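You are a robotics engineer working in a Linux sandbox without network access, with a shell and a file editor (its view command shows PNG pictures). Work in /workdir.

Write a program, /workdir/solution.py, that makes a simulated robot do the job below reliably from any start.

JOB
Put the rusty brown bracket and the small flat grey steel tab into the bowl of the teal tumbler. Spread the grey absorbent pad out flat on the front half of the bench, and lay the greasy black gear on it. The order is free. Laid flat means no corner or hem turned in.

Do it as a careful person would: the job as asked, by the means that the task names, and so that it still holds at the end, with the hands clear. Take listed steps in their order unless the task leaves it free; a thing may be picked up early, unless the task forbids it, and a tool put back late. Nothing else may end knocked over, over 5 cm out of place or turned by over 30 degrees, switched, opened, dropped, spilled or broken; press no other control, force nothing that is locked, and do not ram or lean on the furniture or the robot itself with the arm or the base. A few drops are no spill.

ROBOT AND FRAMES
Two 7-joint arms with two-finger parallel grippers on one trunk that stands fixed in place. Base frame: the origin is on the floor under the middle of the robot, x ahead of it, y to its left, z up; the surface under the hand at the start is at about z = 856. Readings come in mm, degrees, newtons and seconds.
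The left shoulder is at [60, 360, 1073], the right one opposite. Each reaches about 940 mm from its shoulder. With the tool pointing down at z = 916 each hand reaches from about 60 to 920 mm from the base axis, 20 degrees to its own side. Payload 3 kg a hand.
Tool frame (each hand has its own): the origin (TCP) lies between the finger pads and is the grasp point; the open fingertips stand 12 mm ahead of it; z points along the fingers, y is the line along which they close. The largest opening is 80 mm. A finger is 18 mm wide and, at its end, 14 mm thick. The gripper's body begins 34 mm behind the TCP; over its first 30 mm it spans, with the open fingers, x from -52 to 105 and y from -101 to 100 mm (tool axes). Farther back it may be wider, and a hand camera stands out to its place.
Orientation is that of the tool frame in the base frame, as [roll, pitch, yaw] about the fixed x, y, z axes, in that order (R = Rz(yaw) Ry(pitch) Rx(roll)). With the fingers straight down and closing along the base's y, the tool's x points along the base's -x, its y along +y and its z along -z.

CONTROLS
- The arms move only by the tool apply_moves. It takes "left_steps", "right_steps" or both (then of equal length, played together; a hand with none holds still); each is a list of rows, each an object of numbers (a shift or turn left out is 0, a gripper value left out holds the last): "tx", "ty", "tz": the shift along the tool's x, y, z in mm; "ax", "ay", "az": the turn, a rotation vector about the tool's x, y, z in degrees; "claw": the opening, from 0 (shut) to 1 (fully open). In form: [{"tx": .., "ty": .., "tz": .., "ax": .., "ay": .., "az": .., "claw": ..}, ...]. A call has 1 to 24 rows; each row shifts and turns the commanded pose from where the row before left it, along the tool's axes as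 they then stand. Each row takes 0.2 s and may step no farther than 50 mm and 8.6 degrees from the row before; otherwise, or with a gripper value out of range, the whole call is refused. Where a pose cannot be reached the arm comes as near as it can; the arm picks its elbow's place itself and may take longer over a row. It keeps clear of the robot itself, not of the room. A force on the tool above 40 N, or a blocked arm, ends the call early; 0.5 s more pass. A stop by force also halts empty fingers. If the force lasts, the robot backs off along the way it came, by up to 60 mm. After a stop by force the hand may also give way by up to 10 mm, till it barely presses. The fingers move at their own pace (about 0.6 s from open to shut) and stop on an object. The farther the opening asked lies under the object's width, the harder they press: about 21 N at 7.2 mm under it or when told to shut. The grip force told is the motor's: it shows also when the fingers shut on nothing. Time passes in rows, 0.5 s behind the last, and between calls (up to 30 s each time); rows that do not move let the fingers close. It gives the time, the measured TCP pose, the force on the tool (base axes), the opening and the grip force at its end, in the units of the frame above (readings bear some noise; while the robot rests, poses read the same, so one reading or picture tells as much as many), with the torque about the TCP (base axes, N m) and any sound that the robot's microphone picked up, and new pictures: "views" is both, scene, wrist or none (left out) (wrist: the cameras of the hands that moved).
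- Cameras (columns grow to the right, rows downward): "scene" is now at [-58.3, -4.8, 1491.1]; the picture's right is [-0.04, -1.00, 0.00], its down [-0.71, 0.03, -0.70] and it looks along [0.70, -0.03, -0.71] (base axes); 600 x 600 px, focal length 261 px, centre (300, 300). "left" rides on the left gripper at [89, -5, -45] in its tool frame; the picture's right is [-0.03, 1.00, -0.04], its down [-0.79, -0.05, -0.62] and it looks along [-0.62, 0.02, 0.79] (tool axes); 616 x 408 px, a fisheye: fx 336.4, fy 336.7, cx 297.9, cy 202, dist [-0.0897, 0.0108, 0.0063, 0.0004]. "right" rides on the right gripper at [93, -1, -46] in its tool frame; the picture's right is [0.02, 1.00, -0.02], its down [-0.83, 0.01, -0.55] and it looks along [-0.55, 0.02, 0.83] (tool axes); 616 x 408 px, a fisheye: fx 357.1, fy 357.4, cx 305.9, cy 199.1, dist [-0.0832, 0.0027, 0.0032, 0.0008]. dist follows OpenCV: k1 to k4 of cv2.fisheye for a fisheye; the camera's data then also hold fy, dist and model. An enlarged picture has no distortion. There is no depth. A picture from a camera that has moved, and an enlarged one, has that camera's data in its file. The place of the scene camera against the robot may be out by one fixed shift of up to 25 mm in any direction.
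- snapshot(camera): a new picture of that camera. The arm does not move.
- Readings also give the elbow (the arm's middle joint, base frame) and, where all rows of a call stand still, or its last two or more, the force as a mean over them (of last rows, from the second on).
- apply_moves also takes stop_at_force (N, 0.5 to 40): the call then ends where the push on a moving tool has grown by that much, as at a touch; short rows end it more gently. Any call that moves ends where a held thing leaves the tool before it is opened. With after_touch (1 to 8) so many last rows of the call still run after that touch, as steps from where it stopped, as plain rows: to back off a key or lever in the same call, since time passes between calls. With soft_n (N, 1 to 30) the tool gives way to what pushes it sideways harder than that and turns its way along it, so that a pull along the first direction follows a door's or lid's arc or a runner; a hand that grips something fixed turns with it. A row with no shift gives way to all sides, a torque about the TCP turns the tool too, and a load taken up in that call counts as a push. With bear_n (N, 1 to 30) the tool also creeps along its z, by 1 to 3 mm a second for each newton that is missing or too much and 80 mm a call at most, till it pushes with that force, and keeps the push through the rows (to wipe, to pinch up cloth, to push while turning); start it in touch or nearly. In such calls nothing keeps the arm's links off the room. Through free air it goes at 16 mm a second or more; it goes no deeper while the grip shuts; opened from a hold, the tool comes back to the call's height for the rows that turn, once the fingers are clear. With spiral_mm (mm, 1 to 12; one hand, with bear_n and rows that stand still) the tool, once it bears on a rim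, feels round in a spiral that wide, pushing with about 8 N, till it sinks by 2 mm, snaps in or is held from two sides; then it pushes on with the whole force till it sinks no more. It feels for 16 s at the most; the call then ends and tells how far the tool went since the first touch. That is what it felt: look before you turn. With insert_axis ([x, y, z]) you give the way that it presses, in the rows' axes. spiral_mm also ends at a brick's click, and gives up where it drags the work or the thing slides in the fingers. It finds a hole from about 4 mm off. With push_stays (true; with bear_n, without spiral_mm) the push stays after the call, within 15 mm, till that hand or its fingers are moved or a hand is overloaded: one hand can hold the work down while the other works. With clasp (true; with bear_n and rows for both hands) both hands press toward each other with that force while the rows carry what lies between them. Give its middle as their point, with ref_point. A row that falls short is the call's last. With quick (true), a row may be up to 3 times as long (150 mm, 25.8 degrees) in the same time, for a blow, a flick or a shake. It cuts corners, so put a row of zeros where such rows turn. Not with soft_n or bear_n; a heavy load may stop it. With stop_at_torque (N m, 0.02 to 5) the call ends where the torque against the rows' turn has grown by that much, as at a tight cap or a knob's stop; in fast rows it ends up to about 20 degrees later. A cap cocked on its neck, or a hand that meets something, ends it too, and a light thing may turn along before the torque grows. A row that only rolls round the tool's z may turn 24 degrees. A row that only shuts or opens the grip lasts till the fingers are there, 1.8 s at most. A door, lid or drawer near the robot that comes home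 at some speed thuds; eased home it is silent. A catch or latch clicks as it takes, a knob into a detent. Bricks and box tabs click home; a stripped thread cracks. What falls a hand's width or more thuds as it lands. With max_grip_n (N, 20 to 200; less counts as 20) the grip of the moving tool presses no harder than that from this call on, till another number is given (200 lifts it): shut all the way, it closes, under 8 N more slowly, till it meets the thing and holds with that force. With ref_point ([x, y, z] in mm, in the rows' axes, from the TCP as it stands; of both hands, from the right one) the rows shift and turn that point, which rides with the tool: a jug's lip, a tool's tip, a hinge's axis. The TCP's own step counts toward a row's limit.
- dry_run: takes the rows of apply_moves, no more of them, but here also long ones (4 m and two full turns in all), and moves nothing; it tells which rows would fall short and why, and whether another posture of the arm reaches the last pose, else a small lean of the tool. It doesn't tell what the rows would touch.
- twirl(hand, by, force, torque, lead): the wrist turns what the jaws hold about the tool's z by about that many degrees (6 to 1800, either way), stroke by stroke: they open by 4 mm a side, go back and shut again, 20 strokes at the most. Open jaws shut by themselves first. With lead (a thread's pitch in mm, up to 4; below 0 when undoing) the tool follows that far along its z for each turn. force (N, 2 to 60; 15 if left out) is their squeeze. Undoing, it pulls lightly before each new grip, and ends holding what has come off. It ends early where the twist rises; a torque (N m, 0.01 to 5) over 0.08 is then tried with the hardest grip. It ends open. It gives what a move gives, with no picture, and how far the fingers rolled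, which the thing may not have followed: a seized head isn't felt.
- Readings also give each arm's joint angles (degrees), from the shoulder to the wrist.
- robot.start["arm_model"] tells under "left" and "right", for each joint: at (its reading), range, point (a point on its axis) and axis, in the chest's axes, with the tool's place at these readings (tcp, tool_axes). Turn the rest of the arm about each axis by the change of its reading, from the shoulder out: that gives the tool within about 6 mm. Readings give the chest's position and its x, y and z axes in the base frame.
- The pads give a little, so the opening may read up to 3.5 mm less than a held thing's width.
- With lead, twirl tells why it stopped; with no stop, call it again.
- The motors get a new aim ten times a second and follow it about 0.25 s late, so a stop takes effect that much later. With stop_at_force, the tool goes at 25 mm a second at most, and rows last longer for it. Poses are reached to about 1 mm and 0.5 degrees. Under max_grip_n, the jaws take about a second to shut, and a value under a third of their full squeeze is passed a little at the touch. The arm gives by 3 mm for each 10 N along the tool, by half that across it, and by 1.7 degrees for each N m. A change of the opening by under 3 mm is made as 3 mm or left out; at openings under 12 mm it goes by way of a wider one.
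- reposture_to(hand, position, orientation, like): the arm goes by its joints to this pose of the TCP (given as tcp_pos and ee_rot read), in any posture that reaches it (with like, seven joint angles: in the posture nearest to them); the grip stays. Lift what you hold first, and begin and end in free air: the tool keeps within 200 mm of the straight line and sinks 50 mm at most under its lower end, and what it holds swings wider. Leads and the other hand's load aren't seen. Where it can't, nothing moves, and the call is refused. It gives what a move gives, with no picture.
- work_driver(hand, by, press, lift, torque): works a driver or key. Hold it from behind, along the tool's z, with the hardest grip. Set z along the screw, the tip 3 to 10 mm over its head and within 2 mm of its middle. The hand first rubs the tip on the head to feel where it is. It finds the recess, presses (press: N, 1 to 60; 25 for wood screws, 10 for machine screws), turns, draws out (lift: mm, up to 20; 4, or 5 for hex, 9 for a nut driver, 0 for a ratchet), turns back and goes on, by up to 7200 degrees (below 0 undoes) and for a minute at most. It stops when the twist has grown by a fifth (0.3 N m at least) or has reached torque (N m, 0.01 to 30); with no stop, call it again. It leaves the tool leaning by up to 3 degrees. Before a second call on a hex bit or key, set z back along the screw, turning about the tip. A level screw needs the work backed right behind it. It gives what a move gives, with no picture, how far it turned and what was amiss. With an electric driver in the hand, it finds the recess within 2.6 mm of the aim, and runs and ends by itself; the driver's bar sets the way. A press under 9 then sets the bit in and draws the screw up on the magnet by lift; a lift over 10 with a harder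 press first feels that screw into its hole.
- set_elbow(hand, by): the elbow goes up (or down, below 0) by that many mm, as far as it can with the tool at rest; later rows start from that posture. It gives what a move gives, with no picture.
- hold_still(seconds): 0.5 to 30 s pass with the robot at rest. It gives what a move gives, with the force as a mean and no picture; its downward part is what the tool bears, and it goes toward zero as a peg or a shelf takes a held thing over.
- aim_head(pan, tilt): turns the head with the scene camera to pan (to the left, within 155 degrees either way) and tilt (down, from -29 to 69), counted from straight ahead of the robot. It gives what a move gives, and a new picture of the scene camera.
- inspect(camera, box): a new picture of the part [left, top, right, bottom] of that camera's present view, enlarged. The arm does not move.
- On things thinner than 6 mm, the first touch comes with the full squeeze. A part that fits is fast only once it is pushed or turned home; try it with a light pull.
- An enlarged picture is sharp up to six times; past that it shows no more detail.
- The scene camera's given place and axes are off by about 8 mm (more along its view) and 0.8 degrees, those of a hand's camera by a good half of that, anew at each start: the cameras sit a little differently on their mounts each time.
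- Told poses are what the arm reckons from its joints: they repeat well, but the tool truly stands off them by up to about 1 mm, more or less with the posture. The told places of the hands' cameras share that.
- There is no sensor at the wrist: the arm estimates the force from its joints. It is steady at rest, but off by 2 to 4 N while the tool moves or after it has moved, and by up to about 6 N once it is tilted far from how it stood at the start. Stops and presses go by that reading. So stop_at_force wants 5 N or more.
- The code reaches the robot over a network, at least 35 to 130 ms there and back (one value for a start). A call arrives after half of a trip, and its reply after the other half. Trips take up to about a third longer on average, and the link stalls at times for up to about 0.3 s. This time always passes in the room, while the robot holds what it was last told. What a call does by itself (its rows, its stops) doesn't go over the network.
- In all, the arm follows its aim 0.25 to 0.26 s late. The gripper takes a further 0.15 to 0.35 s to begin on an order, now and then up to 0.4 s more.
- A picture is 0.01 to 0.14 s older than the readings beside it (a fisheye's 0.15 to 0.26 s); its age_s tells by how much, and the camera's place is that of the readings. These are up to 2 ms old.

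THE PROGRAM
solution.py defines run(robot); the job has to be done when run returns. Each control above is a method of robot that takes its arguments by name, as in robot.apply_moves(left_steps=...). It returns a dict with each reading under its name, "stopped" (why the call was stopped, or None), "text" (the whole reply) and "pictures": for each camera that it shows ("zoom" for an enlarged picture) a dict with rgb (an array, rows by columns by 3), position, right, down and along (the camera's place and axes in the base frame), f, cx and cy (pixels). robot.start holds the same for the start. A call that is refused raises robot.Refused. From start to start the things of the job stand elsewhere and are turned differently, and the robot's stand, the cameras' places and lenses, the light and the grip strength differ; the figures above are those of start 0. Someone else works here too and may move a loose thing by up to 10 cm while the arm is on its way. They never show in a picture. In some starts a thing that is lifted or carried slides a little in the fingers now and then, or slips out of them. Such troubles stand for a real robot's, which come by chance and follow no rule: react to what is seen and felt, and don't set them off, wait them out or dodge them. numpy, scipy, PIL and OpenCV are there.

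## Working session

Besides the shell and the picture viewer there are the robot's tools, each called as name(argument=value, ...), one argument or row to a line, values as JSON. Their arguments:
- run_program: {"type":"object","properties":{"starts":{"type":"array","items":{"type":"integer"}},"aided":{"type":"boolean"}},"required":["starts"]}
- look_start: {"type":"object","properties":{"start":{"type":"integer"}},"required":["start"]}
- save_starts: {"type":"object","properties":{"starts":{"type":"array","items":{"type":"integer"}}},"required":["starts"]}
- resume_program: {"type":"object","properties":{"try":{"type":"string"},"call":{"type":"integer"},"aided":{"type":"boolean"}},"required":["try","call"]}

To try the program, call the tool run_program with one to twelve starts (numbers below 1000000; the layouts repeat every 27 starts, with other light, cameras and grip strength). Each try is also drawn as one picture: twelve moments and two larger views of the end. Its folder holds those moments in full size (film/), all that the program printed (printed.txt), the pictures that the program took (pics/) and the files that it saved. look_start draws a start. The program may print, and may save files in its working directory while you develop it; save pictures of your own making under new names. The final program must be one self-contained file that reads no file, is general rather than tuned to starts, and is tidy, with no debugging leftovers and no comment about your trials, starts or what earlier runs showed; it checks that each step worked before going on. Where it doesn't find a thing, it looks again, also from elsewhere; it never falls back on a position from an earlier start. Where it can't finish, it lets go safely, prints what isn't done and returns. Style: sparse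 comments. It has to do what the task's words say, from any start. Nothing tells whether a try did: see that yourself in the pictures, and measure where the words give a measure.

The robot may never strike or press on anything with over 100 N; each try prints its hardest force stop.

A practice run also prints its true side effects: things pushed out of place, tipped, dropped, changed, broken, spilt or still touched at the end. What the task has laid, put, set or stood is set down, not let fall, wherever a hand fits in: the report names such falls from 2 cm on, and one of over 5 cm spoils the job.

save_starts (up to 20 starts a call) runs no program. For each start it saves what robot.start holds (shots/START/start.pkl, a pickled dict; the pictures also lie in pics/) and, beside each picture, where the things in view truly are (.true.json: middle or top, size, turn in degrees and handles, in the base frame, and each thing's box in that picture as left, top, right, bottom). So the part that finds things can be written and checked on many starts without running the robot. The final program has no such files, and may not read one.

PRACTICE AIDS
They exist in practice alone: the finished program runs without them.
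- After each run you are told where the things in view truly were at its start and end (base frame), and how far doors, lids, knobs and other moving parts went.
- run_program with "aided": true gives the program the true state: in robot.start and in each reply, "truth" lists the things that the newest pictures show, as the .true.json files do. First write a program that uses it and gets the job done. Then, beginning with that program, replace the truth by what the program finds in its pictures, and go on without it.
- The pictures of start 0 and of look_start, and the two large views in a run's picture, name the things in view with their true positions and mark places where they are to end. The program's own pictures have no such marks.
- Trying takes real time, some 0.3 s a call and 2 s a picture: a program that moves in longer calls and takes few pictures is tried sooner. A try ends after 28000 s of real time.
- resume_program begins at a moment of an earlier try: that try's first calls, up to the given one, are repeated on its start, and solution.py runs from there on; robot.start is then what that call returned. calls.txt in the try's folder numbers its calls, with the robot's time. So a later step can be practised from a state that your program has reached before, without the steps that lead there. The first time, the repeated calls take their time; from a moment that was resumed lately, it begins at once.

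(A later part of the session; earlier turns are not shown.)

```bash
cd /workdir/dev && cat src/50_arm.py src/60_motion.py
```

```text
# ---------------------------------------------------------------- arms and clearances

def tool_axes(pose):
    c, s = np.cos(np.radians(pose[4])), np.sin(np.radians(pose[4]))
    return turn(pose[3]) @ np.array([[-c, 0, s], [0, 1, 0], [-s, 0, -c]])


def at_height(pose, z):
    return np.array([*pose[:2], z, *pose[3:]])


def shifted(pose, by):
    return pose + [*by, 0, 0]


def steps_between(a, b, step):
    count = max(1, np.linalg.norm(b[:3] - a[:3]) / step, np.linalg.norm(b[3:] - a[3:]) / 7)
    return np.linspace(a, b, int(np.ceil(count)) + 1)[1:]


def steps_along(poses, step):
    return np.vstack([poses[0], *(steps_between(a, b, step) for a, b in zip(poses, poses[1:]))])


def balls(xs, ys, zs, radius):
    return np.array([(*centre, radius) for centre in itertools.product(xs, ys, zs)], float)


# The hand as balls (x, y, z, radius) in the tool frame.
PALM_BALLS = np.concatenate([
    balls([0], np.linspace(-84, 84, 15), [-54], 21),
    balls([-8, 8], np.linspace(-80, 80, 7), [-84, -110], 25),
    balls([-38], [-16, 16], [-58, -82], 20),
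    balls([0], [-62, 0, 62], [-132], 40),
    balls([0], [0], [-140, -175, -210, -238], 50)])
CAMERA_BALLS = np.array([(44, 0, -98, 14), (62, 0, -87, 14), (78, 0, -76, 14), (99, 0, -62, 28.)])

Body = namedtuple('Body', 'links palm camera fingers')


def finger_balls(opening):
    half = opening / 2
    return np.concatenate([balls([-3, 3], [-half - 7, half + 7], [4, -6], 8),
                           balls([0], [-half - 20, half + 20], [-22], 14)])


def box_distance(points, low, high):
    beyond = np.maximum(np.subtract(low, points), np.subtract(points, high))
    return np.linalg.norm(np.maximum(beyond, 0), axis=-1) + np.minimum(beyond.max(-1), 0)


def box_gap(spheres, frame, boxes):
    low, high = np.swapaxes(boxes, 0, 1)
    return (box_distance(frame.local(spheres[:, None, :3]), low, high) - spheres[:, 3:]).min()


def tube_gap(spheres, foot, radii, heights):
    offset = spheres[:, :3] - foot
    section = np.stack([np.hypot(offset[:, 0], offset[:, 1]), offset[:, 2]], -1)
    return (box_distance(section, *zip(radii, heights)) - spheres[:, 3]).min()


class Arm:
    """One arm's kinematics, to foresee where its links go while the tool follows a path."""

    STRAIGHT_ELBOW = 27

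    def __init__(self, model, chest):
        self.at, self.limits = np.array(model['at']), np.array(model['range'])
        self.points, self.tcp = np.array(model['point']) + chest, np.array(model['tcp']) + chest
        self.axes = np.array(model['axis']) / np.linalg.norm(model['axis'], axis=1, keepdims=True)
        self.tool = np.array(model['tool_axes']).T
        self.shoulder = self.points[0]
        self.easy = np.array([0, 10, 0, 95, 0, 75, self.limits[6].mean()])
        tcp, tool = self.chain(self.easy)[:2]
        self.easy_place, self.easy_roll = tcp - self.shoulder, bearing(-tool[:, 0])

    def facing(self, point):
        return bearing(point[:2] - self.shoulder[:2])

    def pose(self, point, yaw, lean=0):
        """The pose with its yaw counted the way round that the wrist can turn."""
        middle = self.facing(point) + self.easy_roll
        return np.array([*point, middle + wrap(yaw - middle), lean])

    def twist(self, pose):
        return abs(pose[3] - self.facing(pose) - self.easy_roll)

    def chain(self, joints):
        turns = Rotation.from_rotvec(self.axes * np.radians(joints - self.at)[:, None]).as_matrix()
        spin, shift, points, axes = np.eye(3), np.zeros(3), [], []
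        for point, axis, local in zip(self.points, self.axes, turns):
            points.append(spin @ point + shift)
            axes.append(spin @ axis)
            spin = spin @ local
            shift = points[-1] - spin @ point
        return spin @ self.tcp + shift, spin @ self.tool, np.array(points), np.array(axes)

    def solve(self, joints, pose, free):
        """The nearest joint angles for a nearby pose, or None where there are none."""
        wanted = tool_axes(pose)
        for _ in range(8):
            tcp, tool, points, axes = self.chain(joints)
            twist = wanted @ tool.T
            error = np.r_[(pose[:3] - tcp) / 1000, (twist - twist.T)[[2, 0, 1], [1, 2, 0]] / 2]
            if np.abs(error).max() < 5e-4:
                return joints
            jacobian = np.hstack([np.cross(axes, tcp - points) / 1000, axes]).T * free
            joints = joints + np.degrees(
                jacobian.T @ np.linalg.solve(jacobian @ jacobian.T + 1e-5 * np.eye(6), error))
        return None

    def follow(self, joints, poses, reserve=2, free=1):
        """The joint angles at each pose in turn; ends with None at the first one out of reach."""
        low, high = self.limits.T
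        for pose in poses:
            joints = self.solve(joints, pose, free)
            if (joints is None or joints[3] < self.STRAIGHT_ELBOW + 2 * reserve
                    or np.minimum(joints - low, high - joints).min() < reserve):
                yield None
                return
            yield joints

    def posture(self, pose):
        """Joint angles for the pose with the elbow at its highest, or None."""
        facing = self.facing(pose)
        joints = np.r_[facing * self.axes[0, 2], self.easy[1:]]
        start = np.r_[self.shoulder + turn(facing) @ self.easy_place, facing + self.easy_roll, 0]
        return list(self.follow(joints, np.linspace(start, pose, 5)[1:], free=np.arange(7) != 2))[-1]

    def body(self, joints, tips):
        tcp, tool, points, axes = self.chain(joints)
        shoulder, upper, elbow, wrist = points[[0, 2, 3, 4]]
        forearm = axes[4] * np.sign(axes[4] @ (elbow - wrist))
        links = [(*shoulder + (upper - shoulder) * t, 85) for t in (0.3, 0.65)]
        links += [(*elbow + axes[3] * side, 75) for side in (-50, 50)]
        links += [(*wrist + forearm * back, 68) for back in (200, 260, 320)]
        links += [(*wrist + forearm * back + axes[5] * side, 60)
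                  for back in (0, 70, 140) for side in (back / 3 - 80, 0, 80 - back / 3)]
        return Body(np.array(links), *(np.column_stack([tcp + group[:, :3] @ tool.T, group[:, 3]])
                                       for group in (PALM_BALLS, CAMERA_BALLS, tips)))


class Room:
    """Where things are, as last seen."""

    def __init__(self, bench, bowl):
        self.bench, self.bowl = bench, bowl
        self.doubt = 35
        self.jug = bench, [((300, -BENCH_LENGTH / 2, 0), (BENCH_DEPTH, 0, JUG_HEIGHT))]
        self.parts, self.last_seen = {}, {}

    @property
    def z(self):
        return self.bench.origin[2]

    def lose(self, name, spot):
        self.parts[name], self.last_seen[name] = None, np.array([*spot[:2], self.z])

    def in_bowl(self, name):
        return bool(self.parts.get(name)) and self.parts[name].origin[2] > self.z + BOWL_FOOT

    def gap(self, body, handled=None, in_bowl=False):
        """The least clearance of an arm. In the bowl the palm may come down to the rim."""
        whole = np.concatenate(body)
        gaps = [box_gap(whole, self.bench, list(FURNITURE.values())), box_gap(whole, *self.jug),
                box_gap(np.concatenate(body[:3]), self.bench, [BENCH_TOP])]
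        if in_bowl:
            gaps.append(tube_gap(np.concatenate([body.links, body.camera, body.fingers]), self.bowl,
                                 (BOWL_RADIUS - BOWL_WALL, BOWL_RADIUS), (0, BOWL_RIM)))
        else:
            gaps.append(tube_gap(whole, self.bowl, (-BOWL_RADIUS, BOWL_RADIUS), (125, BOWL_RIM)))
        for name, (radius, height) in BULK.items():
            if name != handled and self.parts.get(name):
                gaps.append(tube_gap(whole, self.parts[name].origin, (-radius, radius), (-50, height)))
        return min(gaps) - self.doubt


# ---------------------------------------------------------------- moving

class Hand:
    """Moves one arm along paths that are clear of the room."""

    TRAVEL_GAP, PLAN_GAP, WORK_GAP = 22, 7, 2

    def __init__(self, name, robot, readings, room):
        self.name, self.robot, self.readings, self.room = name, robot, readings, room
        self.arm = Arm(readings['arm_model'][name], np.array(readings['chest position']))
        self.other = None
        self.parked = False
        self.load = None
        self.dead_ends = 0
        self.yaw = self.arm.pose(self.read('tcp_pos'), bearing(self.axes[:, 1]) - 90)[3]

    def read(self, what):
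        return np.array(self.readings[f'{self.name}_{what}'], float)

    @property
    def axes(self):
        return Rotation.from_euler('xyz', self.read('ee_rot'), degrees=True).as_matrix()

    @property
    def pose(self):
        _, across, along = self.axes.T
        yaw = self.yaw + wrap(bearing(across) - 90 - self.yaw)
        return np.array([*self.read('tcp_pos'), yaw, bearing([-along[2], along @ heading(yaw)])])

    @property
    def opening(self):
        return float(self.read('gripper_width'))

    def body(self, joints=None):
        tips = finger_balls(self.opening)
        if self.load:
            tips = np.vstack([tips, (0, 0, FINGERTIP, self.load.reach)])
        return self.arm.body(self.read('joint angles') if joints is None else joints, tips)

    def call(self, control, **arguments):
        try:
            self.readings.update(control(**arguments))
        except self.robot.Refused as refusal:
            raise Trouble(f'a move was refused: {refusal}') from refusal
        self.yaw, self.parked = self.pose[3], False
        stopped = self.readings['stopped']
        if self.load and not self.holds(self.load):
            self.grip(self.load, 'slipped out of')
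        return stopped

    def play(self, rows, **options):
        return self.call(self.robot.apply_moves, **{f'{self.name}_steps': rows}, **options)

    def move(self, goal, step=45, **options):
        """Goes straight toward the goal; tells why it stopped early, if it did."""
        position, axes, rows = self.read('tcp_pos'), self.axes, []
        for pose in steps_between(self.pose, goal, step):
            spin = Rotation.from_matrix(axes.T @ tool_axes(pose)).as_rotvec(degrees=True)
            values = np.r_[(pose[:3] - position) @ axes, spin].tolist()
            rows.append(dict(zip(('tx', 'ty', 'tz', 'ax', 'ay', 'az'), values)))
            position, axes = pose[:3], tool_axes(pose)
        rows.append({})
        for first in range(0, len(rows), 24):
            stopped = self.play(rows[first:first + 24], **options)
            if stopped:
                return stopped
        return None

    def go(self, goal, step=45, within=5):
        for _ in range(3):
            stopped = self.move(goal, min(step, 25) if self.load else step)
            if stopped:
                raise Trouble(stopped)
            if np.linalg.norm(self.pose - goal) < within:
                return
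        raise Trouble(f'the {self.name} hand fell short of its aim')

    def lower(self, goal, slow):
        """Goes down toward the goal, slowly at the end; tells whether it felt something."""
        if self.pose[2] > goal[2] + slow + 3:
            if self.move(shifted(goal, UP * slow), 5, stop_at_force=TOUCH_FORCE + 2):
                return True
        return bool(self.move(goal, 2, stop_at_force=TOUCH_FORCE))

    def touch(self, pose, within=7):
        """Feels for the surface that the fingertips or their load should meet at this pose."""
        if not self.lower(shifted(pose, -UP * 16), 16 + within) or self.pose[2] > pose[2] + within:
            raise Trouble('the hand did not touch down where expected')

    def set_opening(self, opening):
        self.load = None
        if abs(opening - self.opening) > 3:
            self.play([{'claw': float(opening / FULL_OPENING)}, {}, {}])

    def holds(self, load):
        return max(load.width - 4, 1.5) < self.opening < load.width + 5 and self.read('gripper_force') > 6

    def grip(self, load, failure='was missed by'):
        self.load = None
        for _ in range(2):
            self.play([{'claw': 0}, {}, {}])
            if self.holds(load):
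                self.load = load
                return
        self.room.lose(load.name, self.pose)
        if self.opening > 1.5 and self.pose[2] > self.room.z + load.stance[0] + 10:
            self.load = load._replace(width=self.opening)
            raise Trouble(f'the {load.name} has turned in the fingers')
        self.set_opening(load.opening)
        raise Trouble(f'the {load.name} {failure} the fingers')

    def drag(self, pose, shift):
        """Draws what lies under the fingertips along the bench."""
        self.go(shifted(pose, UP * 30), 20, 2)
        self.touch(pose)
        stopped = self.move(shifted(self.pose, shift), 10, bear_n=TOUCH_FORCE)
        if stopped:
            raise Trouble(stopped)
        self.withdraw()

    def hover(self, pose):
        return at_height(pose, self.room.z + HOVER)

    def leeway(self, poses, opening, handled=None, in_bowl=False, from_here=False):
        """The least clearance along a path of close work; below zero if it is out of reach."""
        joints = self.read('joint angles') if from_here else self.arm.posture(poses[0])
        if joints is None or max(map(self.arm.twist, poses)) > (160 if from_here else 145):
            return -np.inf
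        least, tips = np.inf, finger_balls(opening)
        for joints in self.arm.follow(joints, steps_along(poses, 25), 2 if from_here else 5):
            if joints is None:
                return -np.inf
            least = min(least, self.room.gap(self.arm.body(joints, tips), handled, in_bowl))
            if least < 0:
                break
        return least

    def begin(self, poses, opening, handled=None, in_bowl=False):
        """Travels to the start of a path of close work if all of it is clear; tells whether it is."""
        if self.leeway(poses[::-1], opening, handled, in_bowl) < self.PLAN_GAP or not self.travel(poses[0]):
            return False
        if self.leeway(poses, opening, handled, in_bowl, from_here=True) < self.PLAN_GAP:
            self.raise_elbow(20)
        return self.leeway(poses, opening, handled, in_bowl, from_here=True) > self.WORK_GAP

    def begin_drag(self, pose, shift, opening, handled):
        end = shifted(pose, shift)
        return self.begin([self.hover(pose), pose, end, self.hover(end)], opening, handled)

    def route(self, goal):
        """The shortest of some ways to the goal that keeps clear of everything; may be empty."""
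        start, joints, last = self.pose, self.read('joint angles'), self.arm.posture(goal)
        other = np.concatenate(self.other.body())

        def gap(angles):
            body = self.body(angles)
            own = np.concatenate(body)[:, None]
            between = np.linalg.norm(own[..., :3] - other[:, :3], axis=2) - own[..., 3] - other[:, 3]
            return min(self.room.gap(body, self.load and self.load.name), between.min() - 20)

        def is_clear(way):
            poses = steps_along(way, 25)
            if self.load and not on_bench(self.room.bench, way[1:-1, :3], 50).all():
                return False
            for i, angles in enumerate(self.arm.follow(joints, poses)):
                needed = min(self.TRAVEL_GAP, ends[0] + 2 * i, ends[1] + 2 * (len(poses) - 1 - i))
                if angles is None or gap(angles) < needed:
                    return False
            return True

        if last is not None:
            ends = gap(joints) - 4, max(gap(last) - 10, 0)
            for way in detours(start, goal):
                if is_clear(way):
                    return list(way[1:])
        return []

    def find_way(self, goal):
        self.withdraw()
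        way = self.route(goal)
        self.dead_ends = 0 if way else self.dead_ends + 1
        if self.dead_ends % 8 == 7:
            raise Trouble(f'the {self.name} arm finds no clear way')
        for pose in way:
            self.go(pose)
        if way:
            self.raise_elbow(150)
        return bool(way)

    def raise_elbow(self, tolerated):
        """Undoes the sideways drift that the elbow gathers along the way."""
        joints = self.arm.posture(self.pose)
        if joints is not None:
            to_top = self.arm.chain(joints)[2][3] - self.read('elbow')
            if np.linalg.norm(to_top) > tolerated:
                self.call(self.robot.set_elbow, hand=self.name, by=max(float(to_top[2]), 5))

    def travel(self, goal):
        """Goes there by a clear way, with the other arm parked; tells whether there was one."""
        self.other.park()
        return self.find_way(goal)

    def withdraw(self):
        """Comes up from the bench, or up and back out of the bowl."""
        pose, room = self.pose, self.room
        if apart(pose, room.bowl) < BOWL_RADIUS + 40 and pose[2] > room.z + BOWL_FILL and pose[4] > 10:
            gate, over, _ = bowl_way(room, pose, self.load)
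            if over[2] > pose[2] + 5:
                self.go(over, 20, 12)
            self.go(at_height(gate, max(gate[2], pose[2])), 30)
        elif pose[2] < room.z + (CARRY if self.load else HOVER) - 12:
            self.go(self.hover(pose), 20)

    def park(self):
        for angle in np.sign(self.arm.shoulder[1]) * np.array([20, 0, 45, -20, 70]):
            pose = self.arm.pose(self.arm.shoulder + heading(angle) * 320 + UP * 300, angle)
            if not self.parked and self.leeway([pose], FULL_OPENING) > self.PLAN_GAP:
                self.parked = self.find_way(pose)


def detours(start, goal):
    """The straight way, then ways over one or two scattered points, the shortest first."""
    scatter = np.random.default_rng(0)
    ways = [np.array([start, goal])]
    for count, spread in itertools.product((1, 2), np.linspace(20, 160, 90)):
        between = start + (goal - start) * np.sort(scatter.random((count, 5)), 0)
        between[:, :3] += scatter.normal(0, spread, (count, 3))
        between[:, 2] = np.maximum(between[:, 2], min(start[2], goal[2]))
        ways.append(np.vstack([start, between, goal]))
    return sorted(ways, key=lambda way: np.linalg.norm(np.diff(way, axis=0), axis=1).sum() + 30 * len(way))


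def bowl_way(room, pose, load):
    """Three poses: in front of the bowl, over it, and down in it with the palm at the rim."""
    back = -heading(pose[3])
    crossing = at_height(pose, room.z + BOWL_RIM + (load.reach + 10 if load else 38))
    gate = shifted(crossing, back * (BOWL_RADIUS + 90 - (pose[:3] - room.bowl) @ back))
    palm_edge = tool_axes(pose) @ [14.5, 0, -34]
    return [gate, shifted(crossing, back * 15), at_height(pose, room.z + BOWL_RIM - palm_edge[2])]
```

```bash
cd /workdir/dev && cat src/65_scout.py src/70_job.py
```

```text
def tips_at(hand, point, yaw, lean):
    """The pose that has the fingertips over the point, with their lowest edge at its height."""
    pose = hand.arm.pose(point, yaw, lean)
    return shifted(pose, UP * 9 * abs(np.sin(np.radians(lean))) - FINGERTIP * tool_axes(pose)[:, 2])


def effort(hand, pose):
    stretch = abs(apart(pose, hand.arm.shoulder) - 550) / 10
    return stretch + max(0, hand.arm.twist(pose) - 70) / 2 + 35 * hand.parked


def cheapest_first(options):
    return [option[1:] for option in sorted(options, key=lambda option: option[0])]


def ways_into_bowl(hand, load):
    """Ways that bring the load down in the near half of the bowl, the best first.

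    The shelf leaves no room for an upright hand, so it leans in with its camera outside the rim.
    """
    room, facing = hand.room, hand.arm.facing(hand.room.bowl)
    inside = [room.parts[name].origin for name in BULK if room.in_bowl(name)]
    options = []
    for lean, side, share, radius in itertools.product(
            range(16, 47, 5), (38, -38, 60, -60, 12, -12), (1, 0.65, 0.3, 0), (60, 68, 76)):
        spot = room.bowl - heading(facing + side) * radius
        pose = hand.arm.pose(spot, facing + side * share, lean)
        if load:
            pose = shifted(pose, -tool_axes(pose) @ load.middle)
        if not load or all(apart(spot, other) > 64 for other in inside):
            options.append((lean + abs(abs(side) - 38) + radius / 4 - 2 * share, pose))
    return (bowl_way(room, pose, load) for pose, in cheapest_first(options))


# ---------------------------------------------------------------- looking about

class Scout:
    """Takes the pictures and keeps the room up to date."""

    CAMERA_IN_TOOL, LINE_OF_SIGHT = np.array([91, 0, -45]), np.array([-0.45, 0, 0.89])

    def __init__(self, robot):
        self.robot, self.readings = robot, dict(robot.start)
        self.casts = {camera: colour_cast(picture['rgb'])
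                      for camera, picture in robot.start['pictures'].items()}
        self.mount_errors, self.last_seen = {}, {}
        self.room = self.find_workplace()
        left, right = self.hands = [Hand(name, robot, self.readings, self.room) for name in HANDS]
        left.other, right.other = right, left

    def view(self, camera, reply):
        view = View(reply['pictures'][camera], self.casts[camera], camera)
        view.correct(self.mount_errors.get(camera, np.zeros(6)))
        if camera in HANDS:
            tcp, angles, opening = (self.readings[f'{camera}_{what}']
                                    for what in ('tcp_pos', 'ee_rot', 'gripper_width'))
            view.hide_gripper(tcp, Rotation.from_euler('xyz', angles, degrees=True).as_matrix(), opening)
        return view

    def find_workplace(self):
        views = [self.view(camera, self.robot.start) for camera in self.casts]
        bowl = find_bowl(views, BENCH_ROUGH_Z)
        for pan in (0, 45, -45, 90, -90):
            if bowl is None:
                views.append(self.view('scene', self.robot.aim_head(pan=pan, tilt=45)))
                bowl = find_bowl(views, BENCH_ROUGH_Z)
        if bowl is None:
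            raise Trouble('the tumbler is nowhere to be seen')
        return Room(find_bench(views, bowl, np.arange(-70, 71, 2), 48, 4), bowl)

    def look(self, hand):
        hand.set_opening(FULL_OPENING)
        return self.view(hand.name, self.robot.snapshot(camera=hand.name))

    def look_at(self, target, distance, swing, lean):
        """A hand camera's view of the target, from as near to the asked direction as is free."""
        options = []
        for hand, more_swing, more_lean, scale in itertools.product(
                self.hands, range(-100, 101, 25), (0, 15, -15, 30), (1, 0.8, 1.25)):
            angles = self.room.bench.yaw + swing + more_swing, lean + more_lean
            offset = self.CAMERA_IN_TOOL + self.LINE_OF_SIGHT * distance * scale
            pose = hand.arm.pose(target - tool_axes([0, 0, 0, *angles]) @ offset, *angles)
            cost = abs(more_swing) + 2 * abs(more_lean) + 100 * abs(scale - 1)
            if pose[2] > self.room.z + HOVER:
                options.append((cost + effort(hand, pose), hand, pose))
        for hand, pose in cheapest_first(options):
            if hand.leeway([pose], FULL_OPENING) > hand.TRAVEL_GAP and hand.travel(pose):
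                return self.look(hand)
        raise Trouble('no hand can get a view of that place')

    def sweep(self, v, swing=0):
        """Three views of one end of the bench."""
        sights = (170, 380, -50, 0), (330, 520, 0, 20), (170, 380, 50, -15)
        return [self.look_at(self.room.bench.world([u, v, 0]), distance, swing + side, lean)
                for u, distance, side, lean in sights]

    def survey(self):
        views = self.sweep(-280) + self.sweep(280)
        self.measure(views)
        for name in ('pad', 'bracket', 'gear', 'tab'):
            self.note(name, views, self.room.bench.world([BENCH_DEPTH / 2, 0, 0]), BENCH_LENGTH)

    def note(self, name, views, spot, reach, expected=None):
        """Looks for a thing in these views, within reach of a spot, and records what it finds."""
        part = find_thing(name, views, self.room, spot, reach, expected)
        if part:
            self.room.parts[name] = part
        return part

    def look_closely(self, name, spot, swing=0):
        distance = 380 if name == 'pad' else 260
        views = [self.look_at(spot, distance, swing + side, -10) for side in (-35, 35)]
        self.room.lose(name, spot)
        return self.note(name, views, spot, 180)

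    def look_into_bowl(self, hand):
        views = [self.look(hand)]
        for name in ('bracket', 'tab'):
            self.note(name, views, self.room.bowl + UP * BOWL_FILL, BOWL_RADIUS - 25)

    def search_bowl(self):
        for hand in sorted(self.hands, key=lambda hand: apart(hand.arm.shoulder, self.room.bowl)):
            for gate, over, _ in ways_into_bowl(hand, None):
                if hand.begin([gate, over], FULL_OPENING):
                    hand.go(over, 30, 12)
                    self.look_into_bowl(hand)
                    return

    def locate(self, name):
        """The thing's place. If that is not known, looks where it was last, then everywhere."""
        room = self.room
        if not room.parts.get(name) and name in self.last_seen:
            self.look_closely(name, self.last_seen[name])
        if not room.parts.get(name) and name in ('bracket', 'tab'):
            self.search_bowl()
        for swing, v in itertools.product((25, -25), (280, -280)):
            if not room.parts.get(name):
                self.note(name, self.sweep(v, swing), room.bench.world([BENCH_DEPTH / 2, v, 0]), 450)
        if not room.parts.get(name):
            raise Trouble(f'the {name} is nowhere to be seen')
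        return room.parts[name]


# ---------------------------------------------------------------- the job

# A way to hold a part that lies on a certain face: the fingertips' place and the tool's turns in
# the part's frame, the width held, the opening on approach, and a cost.
Hold = namedtuple('Hold', 'name face tips yaws width opening cost')
HOLDS = [
    Hold('tab', 'flat', (4, 0, 0), [0], 30, 54, 0),
    Hold('tab', 'flat', (-4, 0, 0), [180], 30, 54, 0),
    Hold('gear', 'flat', (0, 0, 15), range(0, 360, 20), 32, 60, 0),
    Hold('bracket', 'leg', (0, -18, 15), [0, 180], 4, 36, 0),
    Hold('bracket', 'leg', (0, -18, 15), [-20, 20, 160, 200], 4, 40, 60),
    Hold('bracket', 'leg', (0, -17, 6), [90, 270], 50, 76, 100),
    Hold('bracket', 'end', (6, -18, 26), [0, 180], 4, 30, 0),
    Hold('bracket', 'end', (-18, 6, 26), [90, 270], 4, 30, 0),
    Hold('bracket', 'edges', (0, 0, 8), [90, 270], 50, 76, 0),
]
LOAD_REACH = {'tab': 34, 'gear': 42, 'bracket': 52}

# A part in the fingers. Reach is the radius of a ball round the fingertips that holds it, middle
# its centre in the tool frame, and stance the tool's height and lean while it rests on the bench.
Load = namedtuple('Load', 'name width opening reach middle stance')

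RELEASE = 14
PAD_GOAL_U, PAD_HEM = 155, 26


class Job:
    def __init__(self, robot):
        self.scout = Scout(robot)
        self.room, self.hands = self.scout.room, self.scout.hands

    # ------------------------------------------------------------ choosing

    def grasps(self, name, part):
        """The ways in which a hand can take the part without touching anything else."""
        options, hopeless = [], set()
        for hand, hold in itertools.product(self.hands, HOLDS):
            if (hold.name, hold.face) == (name, part.face):
                leans = [0] if name == 'tab' else [0, 12, 22, 30, -12]
                for yaw, lean in itertools.product(hold.yaws, leans):
                    pose = tips_at(hand, part.world(hold.tips), part.yaw + yaw, lean)
                    options.append((hold.cost + 2 * abs(lean) + effort(hand, pose), hand, hold, pose))
        for hand, hold, pose in cheapest_first(options):
            if hand in hopeless or hand.leeway([pose, hand.hover(pose)], hold.opening, name) < hand.PLAN_GAP:
                continue
            middle = (part.origin + UP * BULK[name][1] / 2 - pose[:3]) @ tool_axes(pose)
            stance = pose[2] - self.room.z, pose[4]
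            load = Load(name, hold.width, hold.opening, LOAD_REACH[name], middle, stance)
            if name == 'gear' or any(hand.leeway(way[::-1], load.width + RELEASE, name, True) > hand.PLAN_GAP
                                     for way in ways_into_bowl(hand, load)):
                yield hand, pose, load
            else:
                hopeless.add(hand)

    def in_way_of_pad(self, point, radius):
        pad, bench = self.room.parts.get('pad'), self.room.bench
        if not pad:
            return False
        sides = bench.local(pad.corners())[:, 1]
        return sides.min() - radius < bench.local(point)[1] < sides.max() + radius

    def free_spots(self, name, near):
        """Places on the bench's front half, away from the other parts and from the pad's way."""
        parts = self.room.parts
        others = [parts[other].origin for other in BULK if other != name and parts.get(other)]
        spots = [spot for spot in self.room.bench.grid((80, 241), (-480, 481), 40).reshape(-1, 3)
                 if all(apart(spot, other) > 120 for other in others) and not self.in_way_of_pad(spot, 70)]
        return sorted(spots, key=lambda spot: apart(spot, near))[:30]

    # ------------------------------------------------------------ handling

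    def slide_tab_clear(self, tab):
        """Draws the tab under the fingertips to where the hand has room to pinch it."""
        options = []
        for hand, yaw, lean, off_middle in itertools.product(
                self.hands, range(0, 360, 20), (0, 12, 22, -12), (0, 12, -12)):
            pose = tips_at(hand, tab.world([off_middle, 0, 3]), self.room.bench.yaw + yaw, lean)
            if hand.leeway([pose], 0, 'tab') > hand.PLAN_GAP:
                options.append((2 * abs(lean) + 3 * abs(off_middle) + effort(hand, pose), hand, pose))
        for spot in self.free_spots('tab', tab.origin):
            if apart(spot, tab.origin) < 60 or not any(self.grasps('tab', Part(spot, tab.yaw))):
                continue
            for hand, pose in cheapest_first(options):
                if hand.begin_drag(pose, spot - tab.origin, 0, 'tab'):
                    self.room.lose('tab', spot)
                    hand.set_opening(0)
                    hand.drag(pose, spot - tab.origin)
                    return
        raise Trouble('no hand can get at the tab')

    def approach(self, name):
        """Brings a hand over the part and checks its place from there. None if it is in the bowl."""
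        doubted = None
        for _ in range(5):
            part = self.scout.locate(name)
            if self.room.in_bowl(name):
                return None
            for hand, pose, load in self.grasps(name, part):
                if hand.begin([hand.hover(pose), pose], load.opening, name):
                    break
            else:
                if name != 'tab':
                    raise Trouble(f'no hand can get at the {name}')
                self.slide_tab_clear(part)
                continue
            seen = self.scout.note(name, [self.scout.look(hand)], part.origin, 14, part)
            if not seen and doubted and apart(doubted.origin, part.origin) < 6:
                seen = part
            if not seen:
                doubted = part
                self.room.lose(name, part.origin)
                continue
            pose = np.r_[seen.world(part.local(pose[:3])), pose[3] + wrap(seen.yaw - part.yaw), pose[4]]
            if hand.leeway([hand.hover(pose), pose], load.opening, name, from_here=True) > hand.WORK_GAP:
                return hand, pose, load
        raise Trouble(f'the place of the {name} stayed uncertain')

    def pick(self, name):
        """Returns the hand that holds the part, or None if it turns out to be in the bowl."""
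        grasp = self.approach(name)
        if not grasp:
            return None
        hand, pose, load = grasp
        self.room.lose(name, pose)
        hand.set_opening(load.opening)
        hand.go(at_height(pose, self.room.z + BULK[name][1] + 34), 20, 2)
        if name == 'tab':
            hand.touch(pose)
        elif hand.lower(pose, 6) and hand.pose[2] > pose[2] + 6:
            raise Trouble('the fingers met something on the way down')
        hand.grip(load)
        hand.go(at_height(hand.pose, self.room.z + CARRY), 12)
        return hand

    def set_down(self, hand, spots):
        """Sets the load down on the first of these spots that the hand can get to."""
        load = hand.load
        height, lean = load.stance
        for spot, swing in itertools.product(spots, sorted(range(-160, 181, 20), key=abs)):
            pose = hand.arm.pose(spot, hand.yaw + swing, lean)
            pose = at_height(shifted(pose, -tool_axes(pose) @ load.middle), spot[2] + height)
            if hand.begin([at_height(pose, self.room.z + CARRY), pose, hand.hover(pose)], load.opening, load.name):
                self.room.lose(load.name, spot)
                hand.touch(pose, 16)
                hand.set_opening(load.opening)
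                hand.withdraw()
                return
        raise Trouble(f'the hand cannot bring the {load.name} to its place')

    def let_go_safely(self):
        for hand in self.hands:
            try:
                hand.withdraw()
                if hand.load:
                    self.set_down(hand, self.free_spots(hand.load.name, hand.pose))
            except Trouble as trouble:
                print(f'While letting go: {trouble}.')

    # ------------------------------------------------------------ the steps

    def put_into_bowl(self, name):
        hand = self.pick(name)
        if not hand:
            return
        opening = hand.load.width + RELEASE
        for gate, over, inside in ways_into_bowl(hand, hand.load):
            if hand.begin([gate, over, inside], opening, name, in_bowl=True):
                break
        else:
            raise Trouble('there is no clear way into the bowl')
        hand.go(over, 20, 12)
        hand.lower(shifted(inside, -UP * 3), 22)
        if hand.pose[2] > self.room.z + BOWL_RIM + 8:
            raise Trouble('the hand met something over the bowl')
        hand.set_opening(opening)
        hand.go(over, 20, 12)
        self.scout.look_into_bowl(hand)

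    def draw_pad_forward(self, pad):
        bench = self.room.bench
        yaw = bench.yaw + wrap(pad.yaw - bench.yaw, 90)
        front_edge = ((pad.corners() - pad.origin) @ heading(yaw)).min()
        shift = heading(bench.yaw) * (PAD_GOAL_U - bench.local(pad.origin)[0])
        options = []
        for hand, lean, swing, aside in itertools.product(
                self.hands, (0, 12, 22, -12), (0, 12, -12, 25, -25), (0, 20, -20)):
            depth = front_edge + PAD_HEM + 0.7 * abs(swing)
            pose = tips_at(hand, Frame(pad.origin, yaw).world([depth, aside, 3]), yaw + swing, lean)
            options.append((abs(lean) + 3 * abs(swing) + abs(aside) + effort(hand, pose), hand, pose))
        for hand, pose in cheapest_first(options):
            if hand.begin_drag(pose, shift, FULL_OPENING, 'pad'):
                seen = self.scout.note('pad', [self.scout.look(hand)], pad.origin, 120, pad)
                if seen and apart(seen.world(pad.local(pose[:3])), pose) < 10:
                    self.room.lose('pad', pad.origin + shift)
                    hand.drag(pose, shift)
                    return
                self.room.lose('pad', pad.origin)
                raise Trouble('the pad is no longer where it was')
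        raise Trouble('no hand can draw the pad forward')

    def spread_pad(self):
        scout, room = self.scout, self.room
        pad = scout.locate('pad')
        way = room.bench.world([BENCH_DEPTH / 2, room.bench.local(pad.origin)[1], 0])
        views = [scout.look_at(way, 440, swing, -10) for swing in (-20, 20)]
        scout.note('pad', views, pad.origin, 150)
        scout.note('gear', views, way, 300)
        for name, (radius, _) in BULK.items():
            part = room.parts.get(name)
            if part and not room.in_bowl(name) and self.in_way_of_pad(part.origin, radius + 12):
                hand = self.pick(name)
                if hand:
                    self.set_down(hand, self.free_spots(name, part.origin))
                    scout.locate(name)
        self.draw_pad_forward(room.parts['pad'])
        scout.locate('pad')

    def lay_gear(self):
        if not self.pad_is_spread():
            raise Trouble('the pad is not ready for the gear')
        middle = self.room.parts['pad'].origin
        self.set_down(self.pick('gear'), [middle + UP * 3])
        views = [self.scout.look_at(middle, 360, swing, -10) for swing in (-35, 35)]
        for name in ('pad', 'gear'):
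            self.room.lose(name, middle)
            self.scout.note(name, views, middle, 180)

    def pad_is_spread(self):
        pad = self.room.parts.get('pad')
        return (bool(pad) and pad.face == 'flat' and on_bench(self.room.bench, pad.corners()).all()
                and self.room.bench.local(pad.corners())[:, 0].max() < BENCH_DEPTH / 2)

    def gear_is_on_pad(self):
        pad, gear = self.room.parts.get('pad'), self.room.parts.get('gear')
        return bool(pad and gear) and np.all(np.abs(pad.local(gear.origin)[:2]) < pad.size / 2 - BULK['gear'][0])

    def work(self):
        """Does what it can, and returns what is left undone."""
        steps = [
            ('bracket in the bowl', lambda: self.put_into_bowl('bracket'), lambda: self.room.in_bowl('bracket')),
            ('tab in the bowl', lambda: self.put_into_bowl('tab'), lambda: self.room.in_bowl('tab')),
            ('pad flat on the front half', self.spread_pad, self.pad_is_spread),
            ('gear on the pad', self.lay_gear, self.gear_is_on_pad)]
        self.scout.survey()
        for _, (aim, step, is_done), _ in itertools.product(range(2), steps, range(3)):
            try:
                if not is_done():
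                    step()
            except Trouble as trouble:
                print(f'Setback ({aim}): {trouble}.')
                self.let_go_safely()
        for hand in self.hands:
            hand.park()
        return [aim for aim, _, is_done in steps if not is_done()]


def run(robot):
    try:
        undone = Job(robot).work()
    except Trouble as trouble:
        print(f'The job is not done: {trouble}.')
        return
    print(f"Not done: {', '.join(undone)}." if undone else 'The job is done.')
```

```bash
cd /workdir/dev && cat harness.py data.py deploy.sh build.sh ed.py tr.sh mk.py; ls /workdir /workdir/*/ | head -120
```

```text
# ======== development harness ========
import pickle, traceback
np.set_printoptions(precision=1, suppress=True, linewidth=220)
NAMES = {'tab': 'burred tab', 'bracket': 'rusty bracket', 'gear': 'greasy gear', 'pad': 'absorbent pad'}
LOG = {'views': [], 'notes': [], 'calls': []}
TRACE = open('trace.txt', 'w')
def trace(*a): print(*a, file=TRACE, flush=True)
_view, _call, _note, _run = Scout.view, Hand.call, Scout.note, run
def view_(self, camera, reply):
    v = _view(self, camera, reply); p = dict(reply['pictures'][camera]); p['rgb'] = cv2.imencode('.png', p['rgb'])[1].tobytes()
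    v.truth = {t['name']: t for t in reply.get('truth', []) if 'moves' not in t and (t['name'] != 'tumbler bowl' or 'top' in t)}; v.id = len(LOG['views'])
    LOG['views'].append(dict(camera=camera, picture=p, truth=v.truth, readings={k: x for k, x in self.readings.items() if k.startswith(camera)}))
    trace('   view', v.id, camera, {n: (v.truth[m]['centre'], v.truth[m].get('yaw'), v.truth[m].get('tilt')) for n, m in NAMES.items() if m in v.truth})
    return v
def call_(self, control, **k):
    try: return _call(self, control, **k)
    finally:
        r = self.readings; rows = k.get(self.name + '_steps', []); p = self.pose
        extra = [l[:110] for l in r['text'].split('\n') if not l.startswith(('left', 'right', 'chest', 'head', 'time'))]
        trace(r['time_s'], self.name[0], len(rows), {a: b for a, b in k.items() if 'steps' not in a} or '', self.room.bench.local(p[:3]), p[3:] - [self.room.bench.yaw, 0], 'F', self.read('contact_force'), 'w', self.opening, 'q', self.read('joint angles').round().astype(int), extra or '')
def note_(self, name, views, spot, reach, expected=None):
    part = _note(self, name, views, spot, reach, expected)
    d = lambda p: p and (p.origin, p.yaw, p.size, p.face)
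    LOG['notes'].append(dict(name=name, views=[v.id for v in views], spot=spot, reach=reach, expected=d(expected), found=d(part)))
    t = true_part(name, views)
    trace('   note', name, [v.id for v in views], reach, part and (self.room.bench.local(part.origin), round(part.yaw), part.size, part.face, getattr(part, 'score', '')), 'ERR' if t and part else '', (part.origin - t.origin, round(wrap(part.yaw - t.yaw, 360 if name == 'bracket' else 180))) if t and part else '')
    return part
def true_part(name, views):
    for v in views[::-1]:
        t = v.truth.get(NAMES[name])
        if t and name == 'pad':
            c = np.array(t['own_corners']); a, b = (c[0] + c[1] - c[2] - c[3]) / 2, (c[1] + c[2] - c[0] - c[3]) / 2
            return Part([*c.mean(0)[:2], c[:, 2].min() - 1], bearing(a), (np.linalg.norm(a), np.linalg.norm(b)))
        if t: return Part([*t['centre'][:2], t['foot_top_z'][0]], t['yaw'], face='leg' if name == 'bracket' else 'flat')
Scout.view, Hand.call, Scout.note = view_, call_, note_
if USE_TRUTH:
    def find_thing(name, views, room, spot, reach, expected=None):
        p = true_part(name, views)
        return p if p and apart(p.origin, spot) < reach and abs(p.origin[2] - spot[2]) < 40 else None
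    def measure_(self, views):
        T = {k: t for v in LOG['views'] for k, t in v['truth'].items()}; r = self.room
        o = np.array(T['cleaning bench']['top']); w = np.array(T['tumbler bowl']['top']); yaw = bearing(w - o) - bearing([310, 300])
        r.bench = Frame(o - heading(yaw) * 160, yaw); r.bowl = np.r_[w[:2], o[2]]; r.doubt = 0; j = T.get('degreaser jug')
        r.jug = (Frame([*j['centre'][:2], o[2]], j['yaw']) if j else Frame(r.bench.world([450, -250, 0])), [((-90, -90, 0), (90, 90, 275))])
    Scout.measure = measure_
def run(robot):
    try: _run(robot)
    finally: pickle.dump(LOG, open('log.pkl', 'wb'))
import lib,pickle,glob,os
from sol import *
np.set_printoptions(precision=1,suppress=True,linewidth=200)
NAMES = {'tab': 'burred tab', 'bracket': 'rusty bracket', 'gear': 'greasy gear', 'pad': 'absorbent pad'}
RUNS=sorted(os.path.basename(os.path.dirname(f)) for f in glob.glob('/workdir/runs/*/trace.txt') if os.path.exists(os.path.dirname(f)+'/log.pkl'))
class Run:
    def __init__(s,name):
        s.name=name;s.log=L=pickle.load(open(f'/workdir/runs/{name}/log.pkl','rb'));s.notes=L['notes']
        T={k:t for v in L['views'][::-1] for k,t in v['truth'].items()};s.T=T
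        if 'cleaning bench' in T and 'tumbler bowl' in T:
            o=np.array(T['cleaning bench']['top']);w=np.array(T['tumbler bowl']['top']);yaw=bearing(w-o)-bearing([310,300])
            s.bench=Frame(o-heading(yaw)*160,yaw);s.bowl=np.r_[w[:2],o[2]]
        s.scout=sc=Scout.__new__(Scout);sc.mount_errors={};sc.casts={L['views'][i]['camera']:colour_cast(s.pic(i)['rgb']) for i in range(3)}
    def pic(s,i):
        p=dict(s.log['views'][i]['picture']);p['rgb']=cv2.imdecode(np.frombuffer(p['rgb'],np.uint8),1);return p
    def view(s,i):
        d=s.log['views'][i];s.scout.readings=d['readings'];v=s.scout.view(d['camera'],{'pictures':{d['camera']:s.pic(i)}});v.truth=d['truth'];v.id=i;return v
    def coarse(s):
        V=[s.view(i) for i in range(3)];bowl=find_bowl(V,860);s.scout.room=Room(find_bench(V,bowl,np.arange(-70,71,2),48,4),bowl);return s.scout.room
    def measured(s,fresh=False):
        f=f'/workdir/runs/{s.name}/measured.pkl'
        if fresh or not os.path.exists(f):
            s.coarse();s.scout.mount_errors={};s.scout.measure([s.view(i) for i in range(3,9)]);pickle.dump((s.scout.room,s.scout.mount_errors),open(f,'wb'))
        s.scout.room,s.scout.mount_errors=pickle.load(open(f,'rb'));return s.scout.room
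def show(x): return np.clip((np.clip(x,0,255)/255)**.7*255,0,255).astype(np.uint8)
#!/bin/sh
# usage: deploy.sh truth|log|final
cd /workdir/dev; ./build.sh
case $1 in
 truth) (cat sol.py; echo; echo "USE_TRUTH = True"; cat harness.py) > ../solution.py;;
 log) (cat sol.py; echo; echo "USE_TRUTH = False"; cat harness.py) > ../solution.py;;
 final) cp sol.py ../solution.py;;
esac
python -m py_compile ../solution.py; rm -rf ../__pycache__
#!/bin/sh
cat /workdir/dev/src/*.py > /workdir/dev/sol.py
def sub(f,*pairs):
    f='/workdir/dev/'+f;s=open(f).read()
    for a,b in zip(pairs[::2],pairs[1::2]):
        assert s.count(a)==1,(f,a,s.count(a)); s=s.replace(a,b)
    open(f,'w').write(s)
def cut(f,a,b,new):
    f='/workdir/dev/'+f;s=open(f).read();i=s.index(a);j=s.index(b,i) if b else len(s)
    open(f,'w').write(s[:i]+new+s[j:])
#!/bin/sh
# usage: tr.sh RUN from to
grep -v "   view" /workdir/runs/$1/trace.txt | sed -e 's/the force on the tool changed.*/TOUCH/' -e 's/; the commanded.*//' -e "s/{'stop_at_force': /{s/" -e 's/array//g' -e 's/q \[[^]]*\]//' -e 's/  */ /g' | awk -v a=$2 -v b=$3 '$1+0>0{t=$1+0} t>=a && t<=b'
import sys,glob,numpy as np,cv2,os
from PIL import Image
sys.path.insert(0,'/workdir/dev')
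from sheet import sheet
cols=int(sys.argv[1]);w=int(sys.argv[2]);fs=sys.argv[3:]
ims=[]
for f in fs:
    i=np.array(Image.open(f).convert('RGB')); k=w/max(i.shape[:2])
    ims.append(cv2.resize(i,None,fx=k,fy=k,interpolation=cv2.INTER_AREA))
sheet(ims,cols,'/workdir/dev/a.png',[os.path.basename(f)[:-4] for f in fs])
/workdir:
dev
pics
runs
shots
solution.py
start0

/workdir/dev/:
a.png
build.sh
data.py
deploy.sh
ed.py
fake.py
harness.py
lib.py
mk.py
sheet.py
sol.py
src
summ.py
t1.py
t2.py
t3.py
t4.py
t5.py
t6.py
t7.py
t8.py
t9.py
tr.sh
truth.py
xbase.py

/workdir/pics/:

/workdir/runs/:
003_start23
004_start0
005_start0
007_start0
007_start8
008_start23
008_start3
008_start7
009_start3

/workdir/shots/:
0
1
10
104
11
115
12
13
131
14
15
16
17
18
19
2
20
21
22
23
24
25
26
27
28
29
3
30
31
32
33
34
35
36
37
38
39
4
40
41
42
43
44
45
46
47
48
49
5
50
51
52
53
6
61
7
77
8
88
9

/workdir/start0/:
pics
```

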